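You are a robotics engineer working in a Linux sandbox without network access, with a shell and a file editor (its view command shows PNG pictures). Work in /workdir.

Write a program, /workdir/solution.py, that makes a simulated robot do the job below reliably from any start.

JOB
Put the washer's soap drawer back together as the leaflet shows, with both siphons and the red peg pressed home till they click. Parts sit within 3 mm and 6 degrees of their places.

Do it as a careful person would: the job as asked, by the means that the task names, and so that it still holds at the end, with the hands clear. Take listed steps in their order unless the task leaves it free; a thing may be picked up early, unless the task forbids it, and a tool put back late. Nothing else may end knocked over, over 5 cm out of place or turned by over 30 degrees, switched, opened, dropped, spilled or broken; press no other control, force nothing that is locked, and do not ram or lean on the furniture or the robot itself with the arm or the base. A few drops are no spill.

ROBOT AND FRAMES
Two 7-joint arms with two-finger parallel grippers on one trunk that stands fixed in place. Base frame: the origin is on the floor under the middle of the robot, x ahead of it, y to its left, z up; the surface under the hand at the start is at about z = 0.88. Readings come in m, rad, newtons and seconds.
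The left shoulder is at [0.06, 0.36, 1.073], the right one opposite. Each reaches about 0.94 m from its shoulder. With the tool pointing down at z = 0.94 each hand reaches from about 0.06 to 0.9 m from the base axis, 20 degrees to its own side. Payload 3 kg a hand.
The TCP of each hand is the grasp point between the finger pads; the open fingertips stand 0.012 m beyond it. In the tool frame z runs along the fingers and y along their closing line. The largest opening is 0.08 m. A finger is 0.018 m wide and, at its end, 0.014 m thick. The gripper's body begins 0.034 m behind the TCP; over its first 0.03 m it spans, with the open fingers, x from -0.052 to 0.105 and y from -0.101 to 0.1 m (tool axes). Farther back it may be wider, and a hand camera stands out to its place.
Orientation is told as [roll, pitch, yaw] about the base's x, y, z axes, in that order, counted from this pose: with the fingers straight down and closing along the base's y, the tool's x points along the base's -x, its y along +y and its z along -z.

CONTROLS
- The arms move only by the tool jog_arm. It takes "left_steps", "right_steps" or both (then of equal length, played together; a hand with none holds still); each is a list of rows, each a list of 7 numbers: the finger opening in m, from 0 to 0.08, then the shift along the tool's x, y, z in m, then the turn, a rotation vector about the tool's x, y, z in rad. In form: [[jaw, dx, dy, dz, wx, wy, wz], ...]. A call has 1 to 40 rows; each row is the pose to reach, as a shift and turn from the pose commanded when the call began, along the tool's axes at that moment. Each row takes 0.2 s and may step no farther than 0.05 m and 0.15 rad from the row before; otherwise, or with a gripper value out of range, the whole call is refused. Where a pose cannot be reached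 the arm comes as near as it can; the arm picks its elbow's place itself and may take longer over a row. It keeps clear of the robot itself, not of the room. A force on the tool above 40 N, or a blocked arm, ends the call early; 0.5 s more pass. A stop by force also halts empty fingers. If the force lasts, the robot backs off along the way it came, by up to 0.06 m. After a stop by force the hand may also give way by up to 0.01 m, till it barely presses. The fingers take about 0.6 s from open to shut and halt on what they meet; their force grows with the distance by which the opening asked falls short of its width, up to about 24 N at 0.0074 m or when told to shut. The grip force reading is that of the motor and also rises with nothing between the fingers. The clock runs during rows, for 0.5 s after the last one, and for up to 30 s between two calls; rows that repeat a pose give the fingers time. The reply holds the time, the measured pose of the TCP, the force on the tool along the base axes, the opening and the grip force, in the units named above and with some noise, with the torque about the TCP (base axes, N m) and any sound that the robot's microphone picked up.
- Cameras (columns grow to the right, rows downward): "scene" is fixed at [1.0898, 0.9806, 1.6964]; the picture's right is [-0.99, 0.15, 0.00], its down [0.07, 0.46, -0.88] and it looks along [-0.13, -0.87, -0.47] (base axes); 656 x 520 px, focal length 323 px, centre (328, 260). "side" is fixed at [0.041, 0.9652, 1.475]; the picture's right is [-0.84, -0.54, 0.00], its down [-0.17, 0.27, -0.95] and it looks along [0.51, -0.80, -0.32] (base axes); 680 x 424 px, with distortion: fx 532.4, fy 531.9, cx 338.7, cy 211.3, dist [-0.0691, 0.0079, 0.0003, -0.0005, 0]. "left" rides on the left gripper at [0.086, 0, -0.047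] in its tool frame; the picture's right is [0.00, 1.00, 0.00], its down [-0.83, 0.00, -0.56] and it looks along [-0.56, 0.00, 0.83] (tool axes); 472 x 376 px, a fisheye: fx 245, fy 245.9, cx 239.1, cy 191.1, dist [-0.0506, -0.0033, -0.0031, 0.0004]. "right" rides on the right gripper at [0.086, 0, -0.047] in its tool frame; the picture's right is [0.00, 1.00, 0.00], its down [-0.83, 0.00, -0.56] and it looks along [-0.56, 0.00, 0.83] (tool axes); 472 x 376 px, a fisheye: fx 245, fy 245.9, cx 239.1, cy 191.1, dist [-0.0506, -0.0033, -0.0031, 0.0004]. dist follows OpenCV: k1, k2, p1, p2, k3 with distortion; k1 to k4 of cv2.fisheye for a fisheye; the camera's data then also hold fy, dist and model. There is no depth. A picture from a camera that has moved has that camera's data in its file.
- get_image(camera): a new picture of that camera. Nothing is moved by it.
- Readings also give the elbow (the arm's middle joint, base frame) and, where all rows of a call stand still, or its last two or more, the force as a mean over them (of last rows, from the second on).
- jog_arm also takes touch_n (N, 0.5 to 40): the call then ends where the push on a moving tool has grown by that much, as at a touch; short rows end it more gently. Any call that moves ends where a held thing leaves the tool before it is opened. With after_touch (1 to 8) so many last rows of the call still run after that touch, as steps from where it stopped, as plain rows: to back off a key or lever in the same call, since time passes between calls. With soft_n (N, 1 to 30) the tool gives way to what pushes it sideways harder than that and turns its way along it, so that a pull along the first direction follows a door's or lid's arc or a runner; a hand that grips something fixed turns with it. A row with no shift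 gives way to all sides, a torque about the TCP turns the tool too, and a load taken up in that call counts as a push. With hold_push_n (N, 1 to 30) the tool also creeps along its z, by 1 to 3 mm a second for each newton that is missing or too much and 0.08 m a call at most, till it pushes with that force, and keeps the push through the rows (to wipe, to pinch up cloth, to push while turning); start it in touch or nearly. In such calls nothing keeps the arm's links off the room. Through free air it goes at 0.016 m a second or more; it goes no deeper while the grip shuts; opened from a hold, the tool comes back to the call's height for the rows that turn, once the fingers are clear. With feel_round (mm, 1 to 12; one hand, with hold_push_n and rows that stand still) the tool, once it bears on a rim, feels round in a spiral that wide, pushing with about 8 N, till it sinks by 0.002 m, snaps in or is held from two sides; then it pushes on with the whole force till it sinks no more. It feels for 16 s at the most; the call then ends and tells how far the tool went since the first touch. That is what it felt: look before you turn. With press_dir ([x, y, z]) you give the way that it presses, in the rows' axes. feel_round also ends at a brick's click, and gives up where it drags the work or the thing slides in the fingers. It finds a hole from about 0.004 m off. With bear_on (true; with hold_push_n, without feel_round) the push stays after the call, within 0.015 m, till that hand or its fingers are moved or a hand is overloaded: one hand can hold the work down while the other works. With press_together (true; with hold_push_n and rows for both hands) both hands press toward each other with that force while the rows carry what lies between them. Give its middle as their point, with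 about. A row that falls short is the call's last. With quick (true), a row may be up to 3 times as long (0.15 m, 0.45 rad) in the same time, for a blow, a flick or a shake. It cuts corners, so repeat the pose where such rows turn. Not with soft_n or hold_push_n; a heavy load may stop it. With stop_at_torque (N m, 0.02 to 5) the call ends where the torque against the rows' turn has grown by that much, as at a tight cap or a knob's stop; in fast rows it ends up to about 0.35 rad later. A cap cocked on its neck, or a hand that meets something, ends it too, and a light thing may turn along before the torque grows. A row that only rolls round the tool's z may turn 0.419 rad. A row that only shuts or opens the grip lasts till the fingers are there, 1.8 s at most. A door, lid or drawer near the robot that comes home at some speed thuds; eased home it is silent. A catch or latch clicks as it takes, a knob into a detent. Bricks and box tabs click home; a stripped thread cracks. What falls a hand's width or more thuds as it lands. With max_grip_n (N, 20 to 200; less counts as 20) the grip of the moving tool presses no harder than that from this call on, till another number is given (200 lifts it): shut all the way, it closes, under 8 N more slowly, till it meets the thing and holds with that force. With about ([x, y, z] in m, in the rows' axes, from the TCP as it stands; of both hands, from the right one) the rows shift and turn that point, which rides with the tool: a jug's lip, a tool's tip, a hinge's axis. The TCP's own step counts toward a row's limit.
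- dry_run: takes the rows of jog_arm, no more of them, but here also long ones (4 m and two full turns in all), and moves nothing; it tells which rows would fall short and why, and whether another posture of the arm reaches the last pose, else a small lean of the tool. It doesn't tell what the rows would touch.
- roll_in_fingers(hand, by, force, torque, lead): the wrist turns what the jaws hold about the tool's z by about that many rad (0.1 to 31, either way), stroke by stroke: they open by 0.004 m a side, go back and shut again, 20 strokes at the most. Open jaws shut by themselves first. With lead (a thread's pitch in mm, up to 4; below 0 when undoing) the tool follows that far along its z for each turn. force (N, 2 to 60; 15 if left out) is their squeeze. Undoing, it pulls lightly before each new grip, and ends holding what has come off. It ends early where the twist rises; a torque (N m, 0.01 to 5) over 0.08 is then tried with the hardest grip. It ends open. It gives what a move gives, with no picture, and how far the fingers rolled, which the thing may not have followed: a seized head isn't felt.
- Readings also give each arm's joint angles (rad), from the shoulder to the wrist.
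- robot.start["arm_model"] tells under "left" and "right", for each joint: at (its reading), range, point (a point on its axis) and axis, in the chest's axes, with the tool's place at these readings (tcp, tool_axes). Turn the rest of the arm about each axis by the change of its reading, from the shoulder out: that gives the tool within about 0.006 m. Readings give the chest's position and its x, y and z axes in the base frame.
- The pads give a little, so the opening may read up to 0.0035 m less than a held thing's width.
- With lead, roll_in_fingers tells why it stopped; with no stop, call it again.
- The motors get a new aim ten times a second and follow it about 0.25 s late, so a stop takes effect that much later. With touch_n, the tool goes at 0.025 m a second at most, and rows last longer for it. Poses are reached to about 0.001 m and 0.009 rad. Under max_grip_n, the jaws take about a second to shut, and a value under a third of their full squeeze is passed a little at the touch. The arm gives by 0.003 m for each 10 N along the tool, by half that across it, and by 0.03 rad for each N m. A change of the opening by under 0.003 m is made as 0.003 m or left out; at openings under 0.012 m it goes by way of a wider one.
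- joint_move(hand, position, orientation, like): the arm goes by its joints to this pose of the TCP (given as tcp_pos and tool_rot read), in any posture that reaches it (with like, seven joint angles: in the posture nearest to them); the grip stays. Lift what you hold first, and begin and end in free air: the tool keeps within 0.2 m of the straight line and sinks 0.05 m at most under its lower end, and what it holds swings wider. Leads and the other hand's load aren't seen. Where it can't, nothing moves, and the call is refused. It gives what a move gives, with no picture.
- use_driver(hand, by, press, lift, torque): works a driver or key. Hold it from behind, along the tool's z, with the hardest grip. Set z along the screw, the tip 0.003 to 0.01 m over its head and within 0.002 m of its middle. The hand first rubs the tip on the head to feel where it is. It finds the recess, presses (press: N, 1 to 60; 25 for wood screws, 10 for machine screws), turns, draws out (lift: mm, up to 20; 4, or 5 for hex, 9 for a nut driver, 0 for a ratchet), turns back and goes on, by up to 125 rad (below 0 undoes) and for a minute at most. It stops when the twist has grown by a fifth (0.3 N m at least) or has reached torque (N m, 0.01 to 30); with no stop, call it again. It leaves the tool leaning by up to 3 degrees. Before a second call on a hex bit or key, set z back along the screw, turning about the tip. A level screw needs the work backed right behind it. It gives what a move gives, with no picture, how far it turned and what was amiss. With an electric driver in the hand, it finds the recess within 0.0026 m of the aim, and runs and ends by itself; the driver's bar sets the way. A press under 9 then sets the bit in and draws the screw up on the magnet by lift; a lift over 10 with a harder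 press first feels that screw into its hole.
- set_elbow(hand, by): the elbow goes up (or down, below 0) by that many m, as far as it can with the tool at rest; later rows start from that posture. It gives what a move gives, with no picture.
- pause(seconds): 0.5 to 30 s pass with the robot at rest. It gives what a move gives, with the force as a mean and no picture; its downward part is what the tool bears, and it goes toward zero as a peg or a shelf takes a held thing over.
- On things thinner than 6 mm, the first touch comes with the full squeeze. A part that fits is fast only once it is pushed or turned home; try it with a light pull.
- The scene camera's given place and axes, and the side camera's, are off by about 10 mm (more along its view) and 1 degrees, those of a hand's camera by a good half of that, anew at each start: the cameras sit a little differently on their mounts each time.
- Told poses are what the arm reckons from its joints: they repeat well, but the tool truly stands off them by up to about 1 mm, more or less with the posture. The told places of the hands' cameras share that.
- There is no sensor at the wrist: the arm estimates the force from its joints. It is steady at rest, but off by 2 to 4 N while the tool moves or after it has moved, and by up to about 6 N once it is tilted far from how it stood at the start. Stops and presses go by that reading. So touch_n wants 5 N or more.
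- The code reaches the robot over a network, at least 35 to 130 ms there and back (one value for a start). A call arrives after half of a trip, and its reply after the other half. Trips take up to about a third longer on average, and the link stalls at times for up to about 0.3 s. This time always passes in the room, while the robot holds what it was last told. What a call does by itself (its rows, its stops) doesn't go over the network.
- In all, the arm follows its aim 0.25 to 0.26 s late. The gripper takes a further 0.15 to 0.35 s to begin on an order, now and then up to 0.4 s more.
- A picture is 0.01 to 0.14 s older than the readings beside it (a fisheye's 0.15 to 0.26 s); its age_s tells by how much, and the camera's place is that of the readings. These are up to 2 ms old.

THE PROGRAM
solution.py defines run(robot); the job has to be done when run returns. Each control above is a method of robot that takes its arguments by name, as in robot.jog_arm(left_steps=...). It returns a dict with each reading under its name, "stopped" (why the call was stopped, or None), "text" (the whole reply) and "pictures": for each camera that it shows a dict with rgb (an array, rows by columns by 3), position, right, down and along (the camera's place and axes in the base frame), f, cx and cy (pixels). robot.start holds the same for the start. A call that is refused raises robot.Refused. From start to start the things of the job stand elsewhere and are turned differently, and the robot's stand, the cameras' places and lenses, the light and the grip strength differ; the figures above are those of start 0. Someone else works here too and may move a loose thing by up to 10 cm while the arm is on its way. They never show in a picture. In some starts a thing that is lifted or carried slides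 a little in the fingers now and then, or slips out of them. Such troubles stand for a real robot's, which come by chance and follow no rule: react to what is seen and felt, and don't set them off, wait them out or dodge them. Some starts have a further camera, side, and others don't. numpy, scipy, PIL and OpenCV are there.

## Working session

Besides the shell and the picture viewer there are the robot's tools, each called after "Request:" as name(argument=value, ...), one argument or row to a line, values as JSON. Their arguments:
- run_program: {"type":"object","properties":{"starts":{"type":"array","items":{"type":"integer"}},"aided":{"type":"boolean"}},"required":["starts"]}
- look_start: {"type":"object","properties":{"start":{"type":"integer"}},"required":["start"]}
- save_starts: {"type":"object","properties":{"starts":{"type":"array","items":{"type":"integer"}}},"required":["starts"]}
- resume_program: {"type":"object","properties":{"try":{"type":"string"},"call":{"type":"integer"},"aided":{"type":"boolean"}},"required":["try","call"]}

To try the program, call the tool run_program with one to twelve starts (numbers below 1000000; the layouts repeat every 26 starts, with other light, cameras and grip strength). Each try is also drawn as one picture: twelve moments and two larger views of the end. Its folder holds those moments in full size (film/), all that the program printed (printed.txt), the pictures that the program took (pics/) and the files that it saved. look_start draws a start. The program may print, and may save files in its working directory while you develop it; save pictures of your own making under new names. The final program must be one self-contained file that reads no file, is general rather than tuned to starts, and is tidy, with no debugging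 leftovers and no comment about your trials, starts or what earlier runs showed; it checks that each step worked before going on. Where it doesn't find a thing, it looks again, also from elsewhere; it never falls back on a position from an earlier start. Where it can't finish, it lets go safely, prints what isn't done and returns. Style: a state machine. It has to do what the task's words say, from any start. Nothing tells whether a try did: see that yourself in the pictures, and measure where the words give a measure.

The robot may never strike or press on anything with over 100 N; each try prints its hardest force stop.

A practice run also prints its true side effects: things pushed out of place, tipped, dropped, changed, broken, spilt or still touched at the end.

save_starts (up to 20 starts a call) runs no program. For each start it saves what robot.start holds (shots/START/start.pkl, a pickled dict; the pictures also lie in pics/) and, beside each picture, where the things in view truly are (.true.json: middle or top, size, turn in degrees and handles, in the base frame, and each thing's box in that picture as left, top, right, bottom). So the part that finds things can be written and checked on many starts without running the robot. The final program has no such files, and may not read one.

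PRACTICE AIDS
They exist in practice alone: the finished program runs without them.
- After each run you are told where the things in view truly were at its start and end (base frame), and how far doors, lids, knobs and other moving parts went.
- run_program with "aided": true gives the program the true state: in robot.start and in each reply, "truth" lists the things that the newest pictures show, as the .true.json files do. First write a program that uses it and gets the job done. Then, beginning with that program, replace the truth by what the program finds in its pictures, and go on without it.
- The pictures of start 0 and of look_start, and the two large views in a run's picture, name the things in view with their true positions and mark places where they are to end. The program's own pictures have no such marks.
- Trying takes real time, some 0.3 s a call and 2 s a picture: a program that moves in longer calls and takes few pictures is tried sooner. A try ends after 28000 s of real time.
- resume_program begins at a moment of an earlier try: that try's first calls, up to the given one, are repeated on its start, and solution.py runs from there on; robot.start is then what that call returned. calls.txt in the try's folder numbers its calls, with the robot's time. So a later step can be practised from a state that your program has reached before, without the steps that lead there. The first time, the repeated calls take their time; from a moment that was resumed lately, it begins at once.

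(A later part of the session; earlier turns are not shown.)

Request:
run_program(
  starts=[4,6,9,11,12,14,15,17,18,20,23,24],
  aided=true,
)

```text
start 4: the program ran to its end; ended at 2316 s after 1107 calls; force stops 0; side effects: none; picture: runs/018_start4/film.png
truly, at the start (base frame, m): divider middle [0.655, 0.21, 0.919], turned -90.0 degrees; divider middle [0.655, 0.15, 0.919], turned -90.0 degrees; liquid gate middle [0.735, 0.21, 0.919], turned -90.0 degrees; fluff sieve middle [0.735, 0.15, 0.919], turned -90.0 degrees; softener cover middle [0.815, -0.155, 0.902], turned -90.0 degrees; measuring beaker middle [0.84, -0.255, 0.916], turned -66.0 degrees; drawer front middle [0.783, -0.382, 0.893], turned -91.0 degrees; softener siphon middle [0.762, 0.242, 0.898], turned -4.0 degrees; bleach siphon middle [0.777, 0.311, 0.889], turned 121.0 degrees; release peg middle [0.82, 0.04, 0.906], turned -90.0 degrees; crank washer crank middle [0.65, -0.41, 1.099], turned to -0.0 degrees (shut 0.0, open 360.0); wringer top roller middle [0.73, 0.47, 1.079], turned to -0.0 degrees (shut 0.0, open 360.0); wringer crank middle [0.746, 0.47, 1.025], turned to 0.0 degrees (shut 0.0, open 360.0); dispenser body middle [0.705, -0.042, 0.912], turned -90.0 degrees; drawer board middle [0.73, -0.05, 0.891], turned -90.0 degrees
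truly, at the end (base frame, m): divider middle [0.735, -0.09, 0.923], turned 90.0 degrees; divider middle [0.674, -0.049, 0.923], turned -90.0 degrees; liquid gate middle [0.736, -0.03, 0.923], turned 90.0 degrees; fluff sieve middle [0.735, 0.031, 0.923], turned -90.0 degrees; softener cover middle [0.673, 0.027, 0.94], turned 90.0 degrees; measuring beaker middle [0.736, -0.127, 0.92], turned -73.0 degrees; drawer front middle [0.705, -0.177, 0.921], turned -90.0 degrees; softener siphon middle [0.673, 0.025, 0.913], turned -1.0 degrees; bleach siphon middle [0.674, -0.11, 0.913], turned 160.0 degrees; release peg middle [0.704, 0.075, 0.925], turned -168.0 degrees; crank washer crank middle [0.65, -0.41, 1.099], turned to -0.0 degrees (shut 0.0, open 360.0); wringer top roller middle [0.73, 0.47, 1.079], turned to -0.0 degrees (shut 0.0, open 360.0); wringer crank middle [0.746, 0.47, 1.025], turned to 0.0 degrees (shut 0.0, open 360.0)
truly, parts that move: crank washer crank turns from 0 (shut) to 360 (open) degrees: -0 at the start, -0 to -0 on the way, -0 at the end; wringer top roller turns from 0 (shut) to 360 (open) degrees: -0 at the start, -0 to -0 on the way, -0 at the end; wringer crank turns from 0 (shut) to 360 (open) degrees: 0 at the start, 0 to 0 on the way, 0 at the end
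measuring beaker: it does not lie as it seemed to
softener cover: it does not sit in its place
drawer front: it does not lie as it seemed to
The drawer is together.
calls 1107 pics 212 clock 2316 cpu 412 wall 3514

start 6: the program did not end by itself; ended at 212 s after 92 calls; force stops 0; side effects: none; picture: runs/018_start6/film.png
truly, at the start (base frame, m): divider middle [0.605, 0.26, 0.919], turned -90.0 degrees; divider middle [0.605, 0.2, 0.919], turned -90.0 degrees; liquid gate middle [0.685, 0.26, 0.919], turned -90.0 degrees; fluff sieve middle [0.685, 0.2, 0.919], turned -90.0 degrees; softener cover middle [0.779, -0.179, 0.902], turned -16.0 degrees; measuring beaker middle [0.605, -0.215, 0.916], turned -90.0 degrees; drawer front middle [0.682, -0.229, 0.921], turned -23.0 degrees; softener siphon middle [0.65, 0.169, 0.898], turned -118.0 degrees; bleach siphon middle [0.704, 0.162, 0.898], turned -2.0 degrees; release peg middle [0.77, 0.09, 0.906], turned -90.0 degrees; crank washer crank middle [0.6, -0.36, 1.099], turned to -0.0 degrees (shut 0.0, open 360.0); wringer top roller middle [0.68, 0.52, 1.079], turned to -0.0 degrees (shut 0.0, open 360.0); dispenser body middle [0.655, 0.008, 0.912], turned -90.0 degrees; wringer crank middle [0.696, 0.52, 1.025], turned to 0.0 degrees (shut 0.0, open 360.0); drawer board middle [0.68, 0.0, 0.891], turned -90.0 degrees; crank washer middle [0.6, -0.573, 1.0], turned 90.0 degrees
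truly, at the end (base frame, m): divider middle [0.605, 0.26, 0.919], turned -90.0 degrees; divider middle [0.605, 0.2, 0.919], turned -90.0 degrees; liquid gate middle [0.685, 0.26, 0.919], turned -90.0 degrees; fluff sieve middle [0.685, 0.2, 0.919], turned -90.0 degrees; softener cover middle [0.779, -0.179, 0.902], turned -16.0 degrees; measuring beaker middle [0.605, -0.215, 0.916], turned -90.0 degrees; drawer front middle [0.682, -0.229, 0.921], turned -23.0 degrees; softener siphon middle [0.65, 0.169, 0.898], turned -118.0 degrees; bleach siphon middle [0.704, 0.162, 0.898], turned -2.0 degrees; release peg middle [0.77, 0.09, 0.906], turned -90.0 degrees; dispenser body middle [0.655, 0.008, 0.912], turned -90.0 degrees; drawer board middle [0.68, 0.0, 0.891], turned -90.0 degrees; crank washer crank middle [0.6, -0.36, 1.099], turned to -0.0 degrees (shut 0.0, open 360.0); island cupboard drawer middle [0.812, 0.32, 0.737], slid to 0.0 (shut 0.0, open 0.42); drawer leaflet middle [0.948, -0.015, 1.023], turned -92.0 degrees; wringer crank middle [0.696, 0.52, 1.025], turned to 0.0 degrees (shut 0.0, open 360.0)
truly, parts that move: crank washer crank turns from 0 (shut) to 360 (open) degrees: -0 at the start, -0 to -0 on the way, -0 at the end; wringer top roller turns from 0 (shut) to 360 (open) degrees: -0 at the start, -0 to -0 on the way, -0 at the end; wringer crank turns from 0 (shut) to 360 (open) degrees: 0 at the start, 0 to 0 on the way, 0 at the end; crank washer paddle turns from 0 (shut) to 360 (open) degrees: -0 at the start, -0 to -0 on the way, -0 at the end; island cupboard drawer slides from 0 (shut) to 420 (open) mm: 0 at the start, 0 to 0 on the way, 0 at the end

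start 9: the program ran to its end; ended at 1221 s after 626 calls; force stops 0; side effects: none; picture: runs/018_start9/film.png
truly, at the start (base frame, m): divider middle [0.605, 0.26, 0.919], turned -90.0 degrees; divider middle [0.605, 0.2, 0.919], turned -90.0 degrees; liquid gate middle [0.685, 0.26, 0.919], turned -90.0 degrees; fluff sieve middle [0.685, 0.2, 0.919], turned -90.0 degrees; softener cover middle [0.774, -0.037, 0.902], turned -78.0 degrees; measuring beaker middle [0.707, -0.166, 0.916], turned -158.0 degrees; drawer front middle [0.677, -0.346, 0.893], turned -106.0 degrees; softener siphon middle [0.659, 0.166, 0.898], turned -167.0 degrees; bleach siphon middle [0.775, 0.028, 0.898], turned -143.0 degrees; release peg middle [0.77, 0.09, 0.906], turned -90.0 degrees; crank washer crank middle [0.6, -0.36, 1.099], turned to -0.0 degrees (shut 0.0, open 360.0); wringer top roller middle [0.68, 0.52, 1.079], turned to -0.0 degrees (shut 0.0, open 360.0); wringer crank middle [0.696, 0.52, 1.025], turned to 0.0 degrees (shut 0.0, open 360.0); dispenser body middle [0.655, 0.008, 0.912], turned -90.0 degrees; crank washer middle [0.6, -0.573, 1.0], turned 90.0 degrees; drawer board middle [0.68, 0.0, 0.891], turned -90.0 degrees
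truly, at the end (base frame, m): divider middle [0.605, 0.26, 0.919], turned -90.0 degrees; divider middle [0.605, 0.2, 0.919], turned -90.0 degrees; liquid gate middle [0.687, 0.02, 0.923], turned -90.0 degrees; fluff sieve middle [0.685, 0.2, 0.919], turned -90.0 degrees; softener cover middle [0.626, 0.078, 0.94], turned -90.0 degrees; measuring beaker middle [0.686, -0.078, 0.92], turned -63.0 degrees; drawer front middle [0.656, -0.128, 0.921], turned -90.0 degrees; softener siphon middle [0.625, 0.075, 0.915], turned 125.0 degrees; bleach siphon middle [0.775, 0.028, 0.898], turned -143.0 degrees; release peg middle [0.656, 0.125, 0.925], turned -179.0 degrees; crank washer crank middle [0.6, -0.36, 1.099], turned to -0.0 degrees (shut 0.0, open 360.0); wringer top roller middle [0.68, 0.52, 1.079], turned to -0.0 degrees (shut 0.0, open 360.0); wringer crank middle [0.696, 0.52, 1.025], turned to 0.0 degrees (shut 0.0, open 360.0); crank washer middle [0.6, -0.573, 1.0], turned 90.0 degrees; crank washer paddle middle [0.6, -0.58, 0.932], turned to -0.0 degrees (shut 0.0, open 360.0)
truly, parts that move: crank washer crank turns from 0 (shut) to 360 (open) degrees: -0 at the start, -0 to -0 on the way, -0 at the end; wringer top roller turns from 0 (shut) to 360 (open) degrees: -0 at the start, -0 to -0 on the way, -0 at the end; wringer crank turns from 0 (shut) to 360 (open) degrees: 0 at the start, 0 to 0 on the way, 0 at the end; crank washer paddle turns from 0 (shut) to 360 (open) degrees: -0 at the start, -0 to -0 on the way, -0 at the end
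softener siphon: there is no free way to park the right arm
softener siphon: there is no free way to park the right arm
softener siphon: there is no free way to park the right arm
softener siphon: there is no free way to park the right arm
softener siphon: there is no free way to park the right arm
softener siphon: there is no free way to park the right arm
bleach siphon: there is no free way to park the right arm
bleach siphon: there is no free way to park the right arm
bleach siphon: there is no free way to park the right arm
bleach siphon: there is no free way to park the right arm
bleach siphon: there is no free way to park the right arm
bleach siphon: there is no free way to park the right arm
first divider: there is no free way to park the right arm
first divider: there is no free way to park the right arm
first divider: there is no free way to park the right arm
first divider: there is no free way to park the right arm
first divider: there is no free way to park the right arm
first divider: there is no free way to park the right arm
second divider: there is no free way to park the right arm
second divider: there is no free way to park the right arm
second divider: there is no free way to park the right arm
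second divider: there is no free way to park the right arm
second divider: there is no free way to park the right arm
second divider: there is no free way to park the right arm
fluff sieve: there is no free way to park the right arm
fluff sieve: there is no free way to park the right arm
fluff sieve: there is no free way to park the right arm
fluff sieve: there is no free way to park the right arm
fluff sieve: there is no free way to park the right arm
fluff sieve: there is no free way to park the right arm
Not done: softener siphon, bleach siphon, first divider, second divider, fluff sieve
calls 626 pics 117 clock 1221 cpu 381 wall 2171

start 11: the program ran to its end; ended at 1895 s after 993 calls; force stops 0; side effects: none; picture: runs/018_start11/film.png
truly, at the start (base frame, m): divider middle [0.605, 0.11, 0.919], turned -90.0 degrees; divider middle [0.605, 0.05, 0.919], turned -90.0 degrees; liquid gate middle [0.685, 0.11, 0.919], turned -90.0 degrees; fluff sieve middle [0.685, 0.05, 0.919], turned -90.0 degrees; softener cover middle [0.765, -0.255, 0.902], turned -90.0 degrees; measuring beaker middle [0.699, -0.437, 0.916], turned 149.0 degrees; drawer front middle [0.725, -0.357, 0.921], turned 77.0 degrees; softener siphon middle [0.77, 0.11, 0.908], turned -90.0 degrees; bleach siphon middle [0.761, -0.129, 0.898], turned 3.0 degrees; release peg middle [0.77, -0.06, 0.906], turned -90.0 degrees; crank washer crank middle [0.6, -0.51, 1.099], turned to -0.0 degrees (shut 0.0, open 360.0); wringer top roller middle [0.68, 0.37, 1.079], turned to -0.0 degrees (shut 0.0, open 360.0); wringer crank middle [0.696, 0.37, 1.025], turned to 0.0 degrees (shut 0.0, open 360.0); dispenser body middle [0.655, -0.142, 0.912], turned -90.0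 degrees; drawer board middle [0.68, -0.15, 0.891], turned -90.0 degrees; scrubbing brush middle [0.9, -0.45, 0.9], turned -165.0 degrees
truly, at the end (base frame, m): divider middle [0.687, -0.189, 0.923], turned -90.0 degrees; divider middle [0.626, -0.15, 0.923], turned -90.0 degrees; liquid gate middle [0.687, -0.13, 0.923], turned -90.0 degrees; fluff sieve middle [0.687, -0.07, 0.923], turned 90.0 degrees; softener cover middle [0.625, -0.074, 0.94], turned -90.0 degrees; measuring beaker middle [0.687, -0.227, 0.92], turned 125.0 degrees; drawer front middle [0.657, -0.277, 0.921], turned -90.0 degrees; softener siphon middle [0.625, -0.075, 0.913], turned 75.0 degrees; bleach siphon middle [0.625, -0.21, 0.913], turned -24.0 degrees; release peg middle [0.656, -0.025, 0.924], turned 4.0 degrees; crank washer crank middle [0.6, -0.51, 1.099], turned to -0.0 degrees (shut 0.0, open 360.0); wringer top roller middle [0.68, 0.37, 1.079], turned to -0.0 degrees (shut 0.0, open 360.0); wringer crank middle [0.696, 0.37, 1.025], turned to 0.0 degrees (shut 0.0, open 360.0)
truly, parts that move: crank washer crank turns from 0 (shut) to 360 (open) degrees: -0 at the start, -0 to -0 on the way, -0 at the end; wringer top roller turns from 0 (shut) to 360 (open) degrees: -0 at the start, -0 to -0 on the way, -0 at the end; wringer crank turns from 0 (shut) to 360 (open) degrees: 0 at the start, 0 to 0 on the way, 0 at the end
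drawer front: it does not sit in its place
drawer front: it does not sit in its place
drawer front: it does not sit in its place
The drawer is together.
calls 993 pics 192 clock 1894 cpu 422 wall 2872

start 12: the program ran to its end; ended at 2406 s after 1210 calls; force stops 0; side effects: none; picture: runs/018_start12/film.png
truly, at the start (base frame, m): divider middle [0.605, 0.21, 0.919], turned -90.0 degrees; divider middle [0.605, 0.15, 0.919], turned -90.0 degrees; liquid gate middle [0.685, 0.21, 0.919], turned -90.0 degrees; fluff sieve middle [0.685, 0.15, 0.919], turned -90.0 degrees; softener cover middle [0.784, -0.221, 0.902], turned 116.0 degrees; measuring beaker middle [0.665, -0.251, 0.916], turned 4.0 degrees; drawer front middle [0.735, -0.303, 0.921], turned -90.0 degrees; softener siphon middle [0.588, 0.242, 0.898], turned -167.0 degrees; bleach siphon middle [0.77, 0.15, 0.908], turned -90.0 degrees; release peg middle [0.77, 0.04, 0.906], turned -90.0 degrees; crank washer crank middle [0.6, -0.41, 1.099], turned to -0.0 degrees (shut 0.0, open 360.0); dispenser body middle [0.655, -0.042, 0.912], turned -90.0 degrees; drawer board middle [0.68, -0.05, 0.891], turned -90.0 degrees; wringer top roller middle [0.68, 0.47, 1.079], turned to -0.0 degrees (shut 0.0, open 360.0); drawer leaflet middle [0.92, -0.05, 1.023], turned -90.0 degrees; scrubbing brush middle [0.9, -0.35, 0.9], turned -165.0 degrees
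truly, at the end (base frame, m): divider middle [0.623, -0.051, 0.923], turned -90.0 degrees; divider middle [0.685, -0.091, 0.923], turned 90.0 degrees; liquid gate middle [0.686, -0.031, 0.923], turned -90.0 degrees; fluff sieve middle [0.685, 0.029, 0.923], turned -90.0 degrees; softener cover middle [0.624, 0.027, 0.94], turned -90.0 degrees; measuring beaker middle [0.686, -0.129, 0.92], turned 135.0 degrees; drawer front middle [0.654, -0.179, 0.921], turned -90.0 degrees; softener siphon middle [0.38, 0.06, 0.9], turned -116.0 degrees; bleach siphon middle [0.624, -0.111, 0.913], turned -46.0 degrees; release peg middle [0.654, 0.074, 0.925], turned -111.0 degrees; crank washer crank middle [0.6, -0.41, 1.099], turned to -0.0 degrees (shut 0.0, open 360.0); wringer top roller middle [0.68, 0.47, 1.079], turned to -0.0 degrees (shut 0.0, open 360.0); wringer crank middle [0.695, 0.47, 1.025], turned to 0.0 degrees (shut 0.0, open 360.0)
truly, parts that move: crank washer crank turns from 0 (shut) to 360 (open) degrees: -0 at the start, -0 to -0 on the way, -0 at the end; wringer top roller turns from 0 (shut) to 360 (open) degrees: -0 at the start, -0 to -0 on the way, -0 at the end; wringer crank turns from 0 (shut) to 360 (open) degrees: 0 at the start, 0 to 0 on the way, 0 at the end
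softener siphon: the left arm did not get through: stopped (left hand): the held thing left the tool; the commanded pose is now the measured one
softener siphon: the right arm did not get through: stopped (right hand): the held thing left the tool; the commanded pose is now the measured one
softener siphon: the left arm did not get through: stopped (left hand): the held thing left the tool; the commanded pose is now the measured one
first divider: the fingers shut to 0.0 mm instead of 4.0 mm
Not done: softener siphon
calls 1210 pics 245 clock 2406 cpu 602 wall 3407

start 14: the program ran to its end; ended at 2083 s after 1063 calls; force stops 0; side effects: none; picture: runs/018_start14/film.png
truly, at the start (base frame, m): divider middle [0.555, 0.11, 0.919], turned -90.0 degrees; divider middle [0.555, 0.05, 0.919], turned -90.0 degrees; liquid gate middle [0.635, 0.11, 0.919], turned -90.0 degrees; fluff sieve middle [0.635, 0.05, 0.919], turned -90.0 degrees; softener cover middle [0.715, -0.333, 0.902], turned -142.0 degrees; measuring beaker middle [0.555, -0.365, 0.916], turned -90.0 degrees; drawer front middle [0.606, -0.419, 0.921], turned -2.0 degrees; softener siphon middle [0.72, 0.11, 0.908], turned -90.0 degrees; bleach siphon middle [0.763, -0.17, 0.898], turned 13.0 degrees; release peg middle [0.72, -0.06, 0.906], turned -90.0 degrees; crank washer crank middle [0.55, -0.51, 1.099], turned to -0.0 degrees (shut 0.0, open 360.0); wringer top roller middle [0.63, 0.37, 1.079], turned to -0.0 degrees (shut 0.0, open 360.0); wringer crank middle [0.645, 0.37, 1.025], turned to 0.0 degrees (shut 0.0, open 360.0); crank washer middle [0.55, -0.722, 1.0], turned 90.0 degrees; dispenser body middle [0.605, -0.142, 0.912], turned -90.0 degrees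; drawer board middle [0.63, -0.15, 0.891], turned -90.0 degrees
truly, at the end (base frame, m): divider middle [0.635, -0.19, 0.923], turned 90.0 degrees; divider middle [0.574, -0.15, 0.923], turned -90.0 degrees; liquid gate middle [0.635, -0.13, 0.923], turned -90.0 degrees; fluff sieve middle [0.636, -0.07, 0.923], turned -90.0 degrees; softener cover middle [0.574, -0.072, 0.94], turned -90.0 degrees; measuring beaker middle [0.635, -0.228, 0.92], turned 30.0 degrees; drawer front middle [0.604, -0.277, 0.921], turned -90.0 degrees; softener siphon middle [0.574, -0.075, 0.913], turned 47.0 degrees; bleach siphon middle [0.573, -0.21, 0.913], turned 48.0 degrees; release peg middle [0.605, -0.025, 0.924], turned 14.0 degrees; crank washer crank middle [0.55, -0.51, 1.099], turned to -0.0 degrees (shut 0.0, open 360.0); wringer top roller middle [0.63, 0.37, 1.079], turned to -0.0 degrees (shut 0.0, open 360.0); wringer crank middle [0.645, 0.37, 1.025], turned to 0.0 degrees (shut 0.0, open 360.0)
truly, parts that move: crank washer crank turns from 0 (shut) to 360 (open) degrees: -0 at the start, -0 to -0 on the way, -0 at the end; wringer top roller turns from 0 (shut) to 360 (open) degrees: -0 at the start, -0 to -0 on the way, -0 at the end; wringer crank turns from 0 (shut) to 360 (open) degrees: 0 at the start, 0 to 0 on the way, 0 at the end
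softener siphon: there is no free way to park the right arm
drawer front: it does not sit in its place
first divider: it does not lie as it seemed to
first divider: it does not lie as it seemed to
The drawer is together.
calls 1063 pics 212 clock 2083 cpu 482 wall 3066

start 15: the program ran to its end; ended at 1620 s after 855 calls; force stops 0; side effects: none; picture: runs/018_start15/film.png
truly, at the start (base frame, m): divider middle [0.655, 0.21, 0.919], turned -90.0 degrees; divider middle [0.655, 0.15, 0.919], turned -90.0 degrees; liquid gate middle [0.735, 0.21, 0.919], turned -90.0 degrees; fluff sieve middle [0.735, 0.15, 0.919], turned -90.0 degrees; softener cover middle [0.815, -0.155, 0.902], turned -90.0 degrees; measuring beaker middle [0.685, -0.206, 0.916], turned 176.0 degrees; drawer front middle [0.785, -0.303, 0.921], turned -90.0 degrees; softener siphon middle [0.626, 0.264, 0.894], turned 53.0 degrees; bleach siphon middle [0.802, -0.082, 0.898], turned -72.0 degrees; release peg middle [0.82, 0.04, 0.906], turned -90.0 degrees; crank washer crank middle [0.65, -0.41, 1.099], turned to -0.0 degrees (shut 0.0, open 360.0); wringer top roller middle [0.73, 0.47, 1.079], turned to -0.0 degrees (shut 0.0, open 360.0); wringer crank middle [0.745, 0.47, 1.025], turned to 0.0 degrees (shut 0.0, open 360.0); crank washer middle [0.65, -0.622, 1.0], turned 90.0 degrees; dispenser body middle [0.705, -0.042, 0.912], turned -90.0 degrees; drawer board middle [0.73, -0.05, 0.891], turned -90.0 degrees
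truly, at the end (base frame, m): divider middle [0.738, -0.089, 0.923], turned 90.0 degrees; divider middle [0.676, -0.049, 0.923], turned -90.0 degrees; liquid gate middle [0.738, -0.029, 0.923], turned 90.0 degrees; fluff sieve middle [0.738, 0.031, 0.923], turned 90.0 degrees; softener cover middle [0.675, 0.029, 0.94], turned -90.0 degrees; measuring beaker middle [0.737, -0.127, 0.92], turned -164.0 degrees; drawer front middle [0.707, -0.176, 0.921], turned -89.0 degrees; bleach siphon middle [0.675, -0.109, 0.913], turned 70.0 degrees; release peg middle [0.706, 0.076, 0.925], turned -178.0 degrees; crank washer crank middle [0.65, -0.41, 1.099], turned to -0.0 degrees (shut 0.0, open 360.0); wringer top roller middle [0.73, 0.47, 1.079], turned to -0.0 degrees (shut 0.0, open 360.0); wringer crank middle [0.745, 0.47, 1.025], turned to 0.0 degrees (shut 0.0, open 360.0)
truly, parts that move: crank washer crank turns from 0 (shut) to 360 (open) degrees: -0 at the start, -0 to -0 on the way, -0 at the end; wringer top roller turns from 0 (shut) to 360 (open) degrees: -0 at the start, -0 to -0 on the way, -0 at the end; wringer crank turns from 0 (shut) to 360 (open) degrees: 0 at the start, 0 to 0 on the way, 0 at the end
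The drawer is together.
calls 855 pics 157 clock 1620 cpu 342 wall 2593

start 17: the program did not end by itself; ended at 196 s after 83 calls; force stops 0; side effects: none; picture: runs/018_start17/film.png
truly, at the start (base frame, m): divider middle [0.605, 0.16, 0.919], turned -90.0 degrees; divider middle [0.605, 0.1, 0.919], turned -90.0 degrees; liquid gate middle [0.685, 0.16, 0.919], turned -90.0 degrees; fluff sieve middle [0.685, 0.1, 0.919], turned -90.0 degrees; softener cover middle [0.768, -0.239, 0.902], turned 15.0 degrees; measuring beaker middle [0.614, -0.303, 0.916], turned 16.0 degrees; drawer front middle [0.685, -0.386, 0.921], turned 9.0 degrees; softener siphon middle [0.79, -0.125, 0.898], turned -89.0 degrees; bleach siphon middle [0.64, 0.188, 0.898], turned -110.0 degrees; release peg middle [0.77, -0.01, 0.906], turned -90.0 degrees; crank washer crank middle [0.6, -0.46, 1.099], turned to -0.0 degrees (shut 0.0, open 360.0); wringer top roller middle [0.68, 0.42, 1.079], turned to -0.0 degrees (shut 0.0, open 360.0); wringer crank middle [0.695, 0.42, 1.025], turned to 0.0 degrees (shut 0.0, open 360.0); dispenser body middle [0.655, -0.092, 0.912], turned -90.0 degrees; drawer board middle [0.68, -0.1, 0.891], turned -90.0 degrees
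truly, at the end (base frame, m): divider middle [0.605, 0.16, 0.919], turned -90.0 degrees; divider middle [0.605, 0.1, 0.919], turned -90.0 degrees; liquid gate middle [0.685, 0.16, 0.919], turned -90.0 degrees; fluff sieve middle [0.685, 0.1, 0.919], turned -90.0 degrees; softener cover middle [0.768, -0.239, 0.902], turned 15.0 degrees; measuring beaker middle [0.614, -0.303, 0.916], turned 16.0 degrees; drawer front middle [0.685, -0.386, 0.921], turned 9.0 degrees; softener siphon middle [0.79, -0.125, 0.898], turned -89.0 degrees; bleach siphon middle [0.64, 0.188, 0.898], turned -110.0 degrees; release peg middle [0.77, -0.01, 0.906], turned -90.0 degrees; drawer board middle [0.68, -0.1, 0.891], turned -90.0 degrees; dispenser body middle [0.655, -0.092, 0.912], turned -90.0 degrees; drawer leaflet middle [0.947, -0.106, 1.023], turned -89.0 degrees; scrubbing brush middle [0.9, -0.4, 0.9], turned -165.0 degrees; wringer top roller middle [0.68, 0.42, 1.079], turned to -0.0 degrees (shut 0.0, open 360.0); crank washer crank middle [0.6, -0.46, 1.099], turned to -0.0 degrees (shut 0.0, open 360.0)
truly, parts that move: crank washer crank turns from 0 (shut) to 360 (open) degrees: -0 at the start, -0 to -0 on the way, -0 at the end; wringer top roller turns from 0 (shut) to 360 (open) degrees: -0 at the start, -0 to -0 on the way, -0 at the end; wringer crank turns from 0 (shut) to 360 (open) degrees: 0 at the start, 0 to 0 on the way, 0 at the end; island cupboard drawer slides from 0 (shut) to 420 (open) mm: 0 at the start, 0 to 0 on the way, 0 at the end

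start 18: the program ran to its end; ended at 1788 s after 955 calls; force stops 0; side effects: none; picture: runs/018_start18/film.png
truly, at the start (base frame, m): divider middle [0.605, 0.26, 0.919], turned -90.0 degrees; divider middle [0.605, 0.2, 0.919], turned -90.0 degrees; liquid gate middle [0.685, 0.26, 0.919], turned -90.0 degrees; fluff sieve middle [0.685, 0.2, 0.919], turned -90.0 degrees; softener cover middle [0.762, -0.064, 0.902], turned 179.0 degrees; measuring beaker middle [0.62, -0.25, 0.916], turned -173.0 degrees; drawer front middle [0.735, -0.253, 0.921], turned -90.0 degrees; softener siphon middle [0.668, 0.314, 0.894], turned 51.0 degrees; bleach siphon middle [0.669, 0.158, 0.898], turned -106.0 degrees; release peg middle [0.77, 0.09, 0.906], turned -90.0 degrees; crank washer crank middle [0.6, -0.36, 1.099], turned to -0.0 degrees (shut 0.0, open 360.0); dispenser body middle [0.655, 0.008, 0.912], turned -90.0 degrees; drawer board middle [0.68, 0.0, 0.891], turned -90.0 degrees; wringer top roller middle [0.68, 0.52, 1.079], turned to -0.0 degrees (shut 0.0, open 360.0); wringer crank middle [0.696, 0.52, 1.025], turned to 0.0 degrees (shut 0.0, open 360.0)
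truly, at the end (base frame, m): divider middle [0.688, -0.041, 0.923], turned -90.0 degrees; divider middle [0.625, 0.0, 0.923], turned -90.0 degrees; liquid gate middle [0.687, 0.019, 0.923], turned -90.0 degrees; fluff sieve middle [0.687, 0.079, 0.923], turned -90.0 degrees; softener cover middle [0.625, 0.077, 0.94], turned -90.0 degrees; measuring beaker middle [0.687, -0.079, 0.92], turned 120.0 degrees; drawer front middle [0.656, -0.128, 0.921], turned -90.0 degrees; softener siphon middle [0.625, 0.074, 0.913], turned -24.0 degrees; bleach siphon middle [0.625, -0.061, 0.913], turned -178.0 degrees; release peg middle [0.656, 0.124, 0.925], turned 157.0 degrees; crank washer crank middle [0.6, -0.36, 1.099], turned to -0.0 degrees (shut 0.0, open 360.0); wringer top roller middle [0.68, 0.52, 1.079], turned to -0.0 degrees (shut 0.0, open 360.0); wringer crank middle [0.696, 0.52, 1.025], turned to 0.0 degrees (shut 0.0, open 360.0); crank washer middle [0.6, -0.573, 1.0], turned 90.0 degrees; crank washer paddle middle [0.6, -0.58, 0.932], turned to -0.0 degrees (shut 0.0, open 360.0)
truly, parts that move: crank washer crank turns from 0 (shut) to 360 (open) degrees: -0 at the start, -0 to -0 on the way, -0 at the end; wringer top roller turns from 0 (shut) to 360 (open) degrees: -0 at the start, -0 to -0 on the way, -0 at the end; wringer crank turns from 0 (shut) to 360 (open) degrees: 0 at the start, 0 to 0 on the way, 0 at the end; crank washer paddle turns from 0 (shut) to 360 (open) degrees: -0 at the start, -0 to -0 on the way, -0 at the end
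drawer front: it does not sit in its place
drawer front: it does not sit in its place
The drawer is together.
calls 955 pics 187 clock 1788 cpu 373 wall 2794

start 20: the program ran to its end; ended at 1692 s after 880 calls; force stops 0; side effects: none; picture: runs/018_start20/film.png
truly, at the start (base frame, m): divider middle [0.655, 0.21, 0.919], turned -90.0 degrees; divider middle [0.655, 0.15, 0.919], turned -90.0 degrees; liquid gate middle [0.735, 0.21, 0.919], turned -90.0 degrees; fluff sieve middle [0.735, 0.15, 0.919], turned -90.0 degrees; softener cover middle [0.823, -0.229, 0.902], turned -80.0 degrees; measuring beaker middle [0.696, -0.225, 0.916], turned -120.0 degrees; drawer front middle [0.772, -0.345, 0.921], turned 55.0 degrees; softener siphon middle [0.697, 0.25, 0.898], turned 54.0 degrees; bleach siphon middle [0.795, -0.164, 0.898], turned 159.0 degrees; release peg middle [0.82, 0.04, 0.906], turned -90.0 degrees; crank washer crank middle [0.65, -0.41, 1.099], turned to -0.0 degrees (shut 0.0, open 360.0); wringer top roller middle [0.73, 0.47, 1.079], turned to -0.0 degrees (shut 0.0, open 360.0); wringer crank middle [0.745, 0.47, 1.025], turned to 0.0 degrees (shut 0.0, open 360.0); crank washer middle [0.65, -0.622, 1.0], turned 90.0 degrees; dispenser body middle [0.705, -0.042, 0.912], turned -90.0 degrees; drawer board middle [0.73, -0.05, 0.891], turned -90.0 degrees
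truly, at the end (base frame, m): divider middle [0.735, -0.09, 0.923], turned 90.0 degrees; divider middle [0.674, -0.051, 0.923], turned -90.0 degrees; liquid gate middle [0.735, -0.031, 0.923], turned -90.0 degrees; fluff sieve middle [0.735, 0.029, 0.923], turned 90.0 degrees; softener cover middle [0.674, 0.027, 0.94], turned -90.0 degrees; measuring beaker middle [0.736, -0.129, 0.92], turned -136.0 degrees; drawer front middle [0.705, -0.177, 0.921], turned -90.0 degrees; softener siphon middle [0.674, 0.025, 0.913], turned -168.0 degrees; bleach siphon middle [0.674, -0.11, 0.913], turned -11.0 degrees; release peg middle [0.705, 0.074, 0.925], turned 92.0 degrees; crank washer crank middle [0.65, -0.41, 1.099], turned to -0.0 degrees (shut 0.0, open 360.0); wringer top roller middle [0.73, 0.47, 1.079], turned to -0.0 degrees (shut 0.0, open 360.0); wringer crank middle [0.745, 0.47, 1.025], turned to 0.0 degrees (shut 0.0, open 360.0)
truly, parts that move: crank washer crank turns from 0 (shut) to 360 (open) degrees: -0 at the start, -0 to -0 on the way, -0 at the end; wringer top roller turns from 0 (shut) to 360 (open) degrees: -0 at the start, -0 to -0 on the way, -0 at the end; wringer crank turns from 0 (shut) to 360 (open) degrees: 0 at the start, 0 to 0 on the way, 0 at the end
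softener siphon: it does not lie as it seemed to
drawer front: it does not sit in its place
The drawer is together.
calls 880 pics 172 clock 1692 cpu 358 wall 2658

start 23: the program did not end by itself; ended at 502 s after 204 calls; force stops 0; side effects: dd siphon soft is still touched; picture: runs/018_start23/film.png
truly, at the start (base frame, m): divider middle [0.655, 0.31, 0.919], turned -90.0 degrees; divider middle [0.655, 0.25, 0.919], turned -90.0 degrees; liquid gate middle [0.735, 0.31, 0.919], turned -90.0 degrees; fluff sieve middle [0.735, 0.25, 0.919], turned -90.0 degrees; softener cover middle [0.835, -0.127, 0.902], turned 115.0 degrees; measuring beaker middle [0.694, -0.141, 0.916], turned -115.0 degrees; drawer front middle [0.785, -0.203, 0.921], turned -90.0 degrees; softener siphon middle [0.73, 0.278, 0.898], turned 173.0 degrees; bleach siphon middle [0.752, 0.348, 0.898], turned 104.0 degrees; release peg middle [0.82, 0.14, 0.906], turned -90.0 degrees; crank washer crank middle [0.65, -0.31, 1.099], turned to -0.0 degrees (shut 0.0, open 360.0); wringer top roller middle [0.73, 0.57, 1.079], turned to -0.0 degrees (shut 0.0, open 360.0); wringer crank middle [0.746, 0.57, 1.025], turned to 0.0 degrees (shut 0.0, open 360.0); dispenser body middle [0.705, 0.058, 0.912], turned -90.0 degrees; crank washer middle [0.65, -0.523, 1.0], turned 90.0 degrees; drawer board middle [0.73, 0.05, 0.891], turned -90.0 degrees
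truly, at the end (base frame, m): divider middle [0.655, 0.31, 0.919], turned -90.0 degrees; divider middle [0.655, 0.25, 0.919], turned -90.0 degrees; liquid gate middle [0.735, 0.31, 0.919], turned -90.0 degrees; fluff sieve middle [0.735, 0.25, 0.919], turned -90.0 degrees; softener cover middle [0.835, -0.127, 0.902], turned 115.0 degrees; measuring beaker middle [0.694, -0.141, 0.916], turned -115.0 degrees; drawer front middle [0.785, -0.203, 0.921], turned -90.0 degrees; softener siphon middle [0.475, 0.086, 1.027], turned -90.0 degrees; bleach siphon middle [0.749, 0.347, 0.898], turned -173.0 degrees; release peg middle [0.82, 0.14, 0.906], turned -90.0 degrees; dispenser body middle [0.705, 0.058, 0.912], turned -90.0 degrees; drawer board middle [0.73, 0.05, 0.891], turned -90.0 degrees; duster middle [0.29, 0.084, 0.684], its own corners [[0.28, 0.194, 0.589], [0.292, 0.003, 0.581], [0.296, -0.013, 0.618], [0.306, 0.178, 0.61]], 9% lying open; crank washer crank middle [0.65, -0.31, 1.099], turned to -0.0 degrees (shut 0.0, open 360.0)
truly, parts that move: crank washer crank turns from 0 (shut) to 360 (open) degrees: -0 at the start, -0 to -0 on the way, -0 at the end; wringer top roller turns from 0 (shut) to 360 (open) degrees: -0 at the start, -0 to -0 on the way, -0 at the end; wringer crank turns from 0 (shut) to 360 (open) degrees: 0 at the start, 0 to 0 on the way, 0 at the end; crank washer paddle turns from 0 (shut) to 360 (open) degrees: -0 at the start, -0 to -0 on the way, -0 at the end; island cupboard drawer slides from 0 (shut) to 420 (open) mm: 0 at the start, 0 to 0 on the way, 0 at the end; drawer unit top drawer slides from 0 (shut) to 420 (open) mm: 0 at the start, 0 to 0 on the way, 0 at the end

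start 24: the program ran to its end; ended at 1679 s after 861 calls; force stops 0; side effects: none; picture: runs/018_start24/film.png
truly, at the start (base frame, m): divider middle [0.655, 0.16, 0.919], turned -90.0 degrees; divider middle [0.655, 0.1, 0.919], turned -90.0 degrees; liquid gate middle [0.735, 0.16, 0.919], turned -90.0 degrees; fluff sieve middle [0.735, 0.1, 0.919], turned -90.0 degrees; softener cover middle [0.815, -0.205, 0.902], turned -90.0 degrees; measuring beaker middle [0.82, -0.398, 0.916], turned -133.0 degrees; drawer front middle [0.769, -0.286, 0.921], turned 72.0 degrees; softener siphon middle [0.714, 0.189, 0.898], turned -154.0 degrees; bleach siphon middle [0.548, -0.085, 0.889], turned -4.0 degrees; release peg middle [0.82, -0.01, 0.906], turned -90.0 degrees; crank washer crank middle [0.65, -0.46, 1.099], turned to -0.0 degrees (shut 0.0, open 360.0); wringer top roller middle [0.73, 0.42, 1.079], turned to -0.0 degrees (shut 0.0, open 360.0); wringer crank middle [0.745, 0.42, 1.025], turned to 0.0 degrees (shut 0.0, open 360.0); dispenser body middle [0.705, -0.092, 0.912], turned -90.0 degrees; drawer board middle [0.73, -0.1, 0.891], turned -90.0 degrees; crank washer middle [0.65, -0.672, 1.0], turned 90.0 degrees
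truly, at the end (base frame, m): divider middle [0.737, -0.139, 0.923], turned -90.0 degrees; divider middle [0.675, -0.1, 0.923], turned -90.0 degrees; liquid gate middle [0.736, -0.08, 0.923], turned 91.0 degrees; fluff sieve middle [0.736, -0.019, 0.923], turned 90.0 degrees; softener cover middle [0.674, -0.023, 0.94], turned -90.0 degrees; measuring beaker middle [0.737, -0.177, 0.92], turned -113.0 degrees; drawer front middle [0.706, -0.227, 0.921], turned -90.0 degrees; bleach siphon middle [0.675, -0.16, 0.913], turned -64.0 degrees; release peg middle [0.704, 0.025, 0.925], turned -158.0 degrees; crank washer crank middle [0.65, -0.46, 1.099], turned to -0.0 degrees (shut 0.0, open 360.0); wringer top roller middle [0.73, 0.42, 1.079], turned to -0.0 degrees (shut 0.0, open 360.0); wringer crank middle [0.745, 0.42, 1.025], turned to 0.0 degrees (shut 0.0, open 360.0)
truly, parts that move: crank washer crank turns from 0 (shut) to 360 (open) degrees: -0 at the start, -0 to -0 on the way, -0 at the end; wringer top roller turns from 0 (shut) to 360 (open) degrees: -0 at the start, -0 to -0 on the way, -0 at the end; wringer crank turns from 0 (shut) to 360 (open) degrees: 0 at the start, 0 to 0 on the way, 0 at the end; island cupboard drawer slides from 0 (shut) to 420 (open) mm: 0 at the start, 0 to 0 on the way, 0 at the end; drawer unit top drawer slides from 0 (shut) to 420 (open) mm: 0 at the start, 0 to 0 on the way, 0 at the end
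softener siphon: the fingers met something on the way in
The drawer is together.
calls 861 pics 151 clock 1679 cpu 373 wall 2643
```

```bash
cd /workdir; for s in 6 17 23; do echo == $s; ls runs/018_start$s; cat runs/018_start$s/printed.txt | tail -5; tail -4 runs/018_start$s/log.txt | cut -c1-170; tail -2 runs/018_start$s/calls.txt | cut -c1-200; done; free -m; cat /sys/fs/cgroup/memory.max /sys/fs/cgroup/memory.events /sys/fs/cgroup/memory.peak 2>/dev/null; dmesg 2>/dev/null | tail -5
```

```text
== 6
calls.txt
film
film.png
log.txt
pics
printed.txt
solution.py
[88]   look l n146 s0.97 drift [-0.7 -0.4  0.1] dr [0.5 0.2 0.1]
[92]   look l n476 s0.80 drift [-1.3  0.5 -0.1] dr [0.2 0.1 0. ]
[92]   search softener siphon merit 1.64 bore 15 err [-0.2 -0.8  0.8] tilt 90/90 t2
[92] STATE pick softener siphon clock 212 cpu 74 wall 509
91 211.7 s pause
92 211.7 s get_image
== 17
calls.txt
film
film.png
log.txt
pics
printed.txt
solution.py
[79]   look r n112 s0.79 drift [ 0.8 -0.  -0.3] dr [ 1.3  0.6 -0. ]
[83]   look r n382 s0.70 drift [ 0.5  0.3 -0.2] dr [ 1.3 -0.9  0.2]
[83]   search softener siphon merit 1.71 bore 14 err [ 0.1 -1.4  0.3] tilt 89/89 t2
[83] STATE pick softener siphon clock 195 cpu 64 wall 456
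82 195.4 s pause
83 195.6 s get_image
== 23
calls.txt
film
film.png
log.txt
pics
printed.txt
solution.py
[197]   go 0 None t0
[197] STATE hand_over softener siphon clock 488 cpu 180 wall 1106
[202]   look r n94 s0.85 drift [-0.6 -0.5  0.4] dr [-2.7  3.5  0. ]
[204]   look l n451 s0.74 drift [ 0.4 -2.7 -2.6] dr [-2.7  3.5  0. ]
203 501.6 s pause
204 501.7 s get_image
               total        used        free      shared  buff/cache   available
Mem:            3984         268        3805          13          70        3716
Swap:              0           0           0
```

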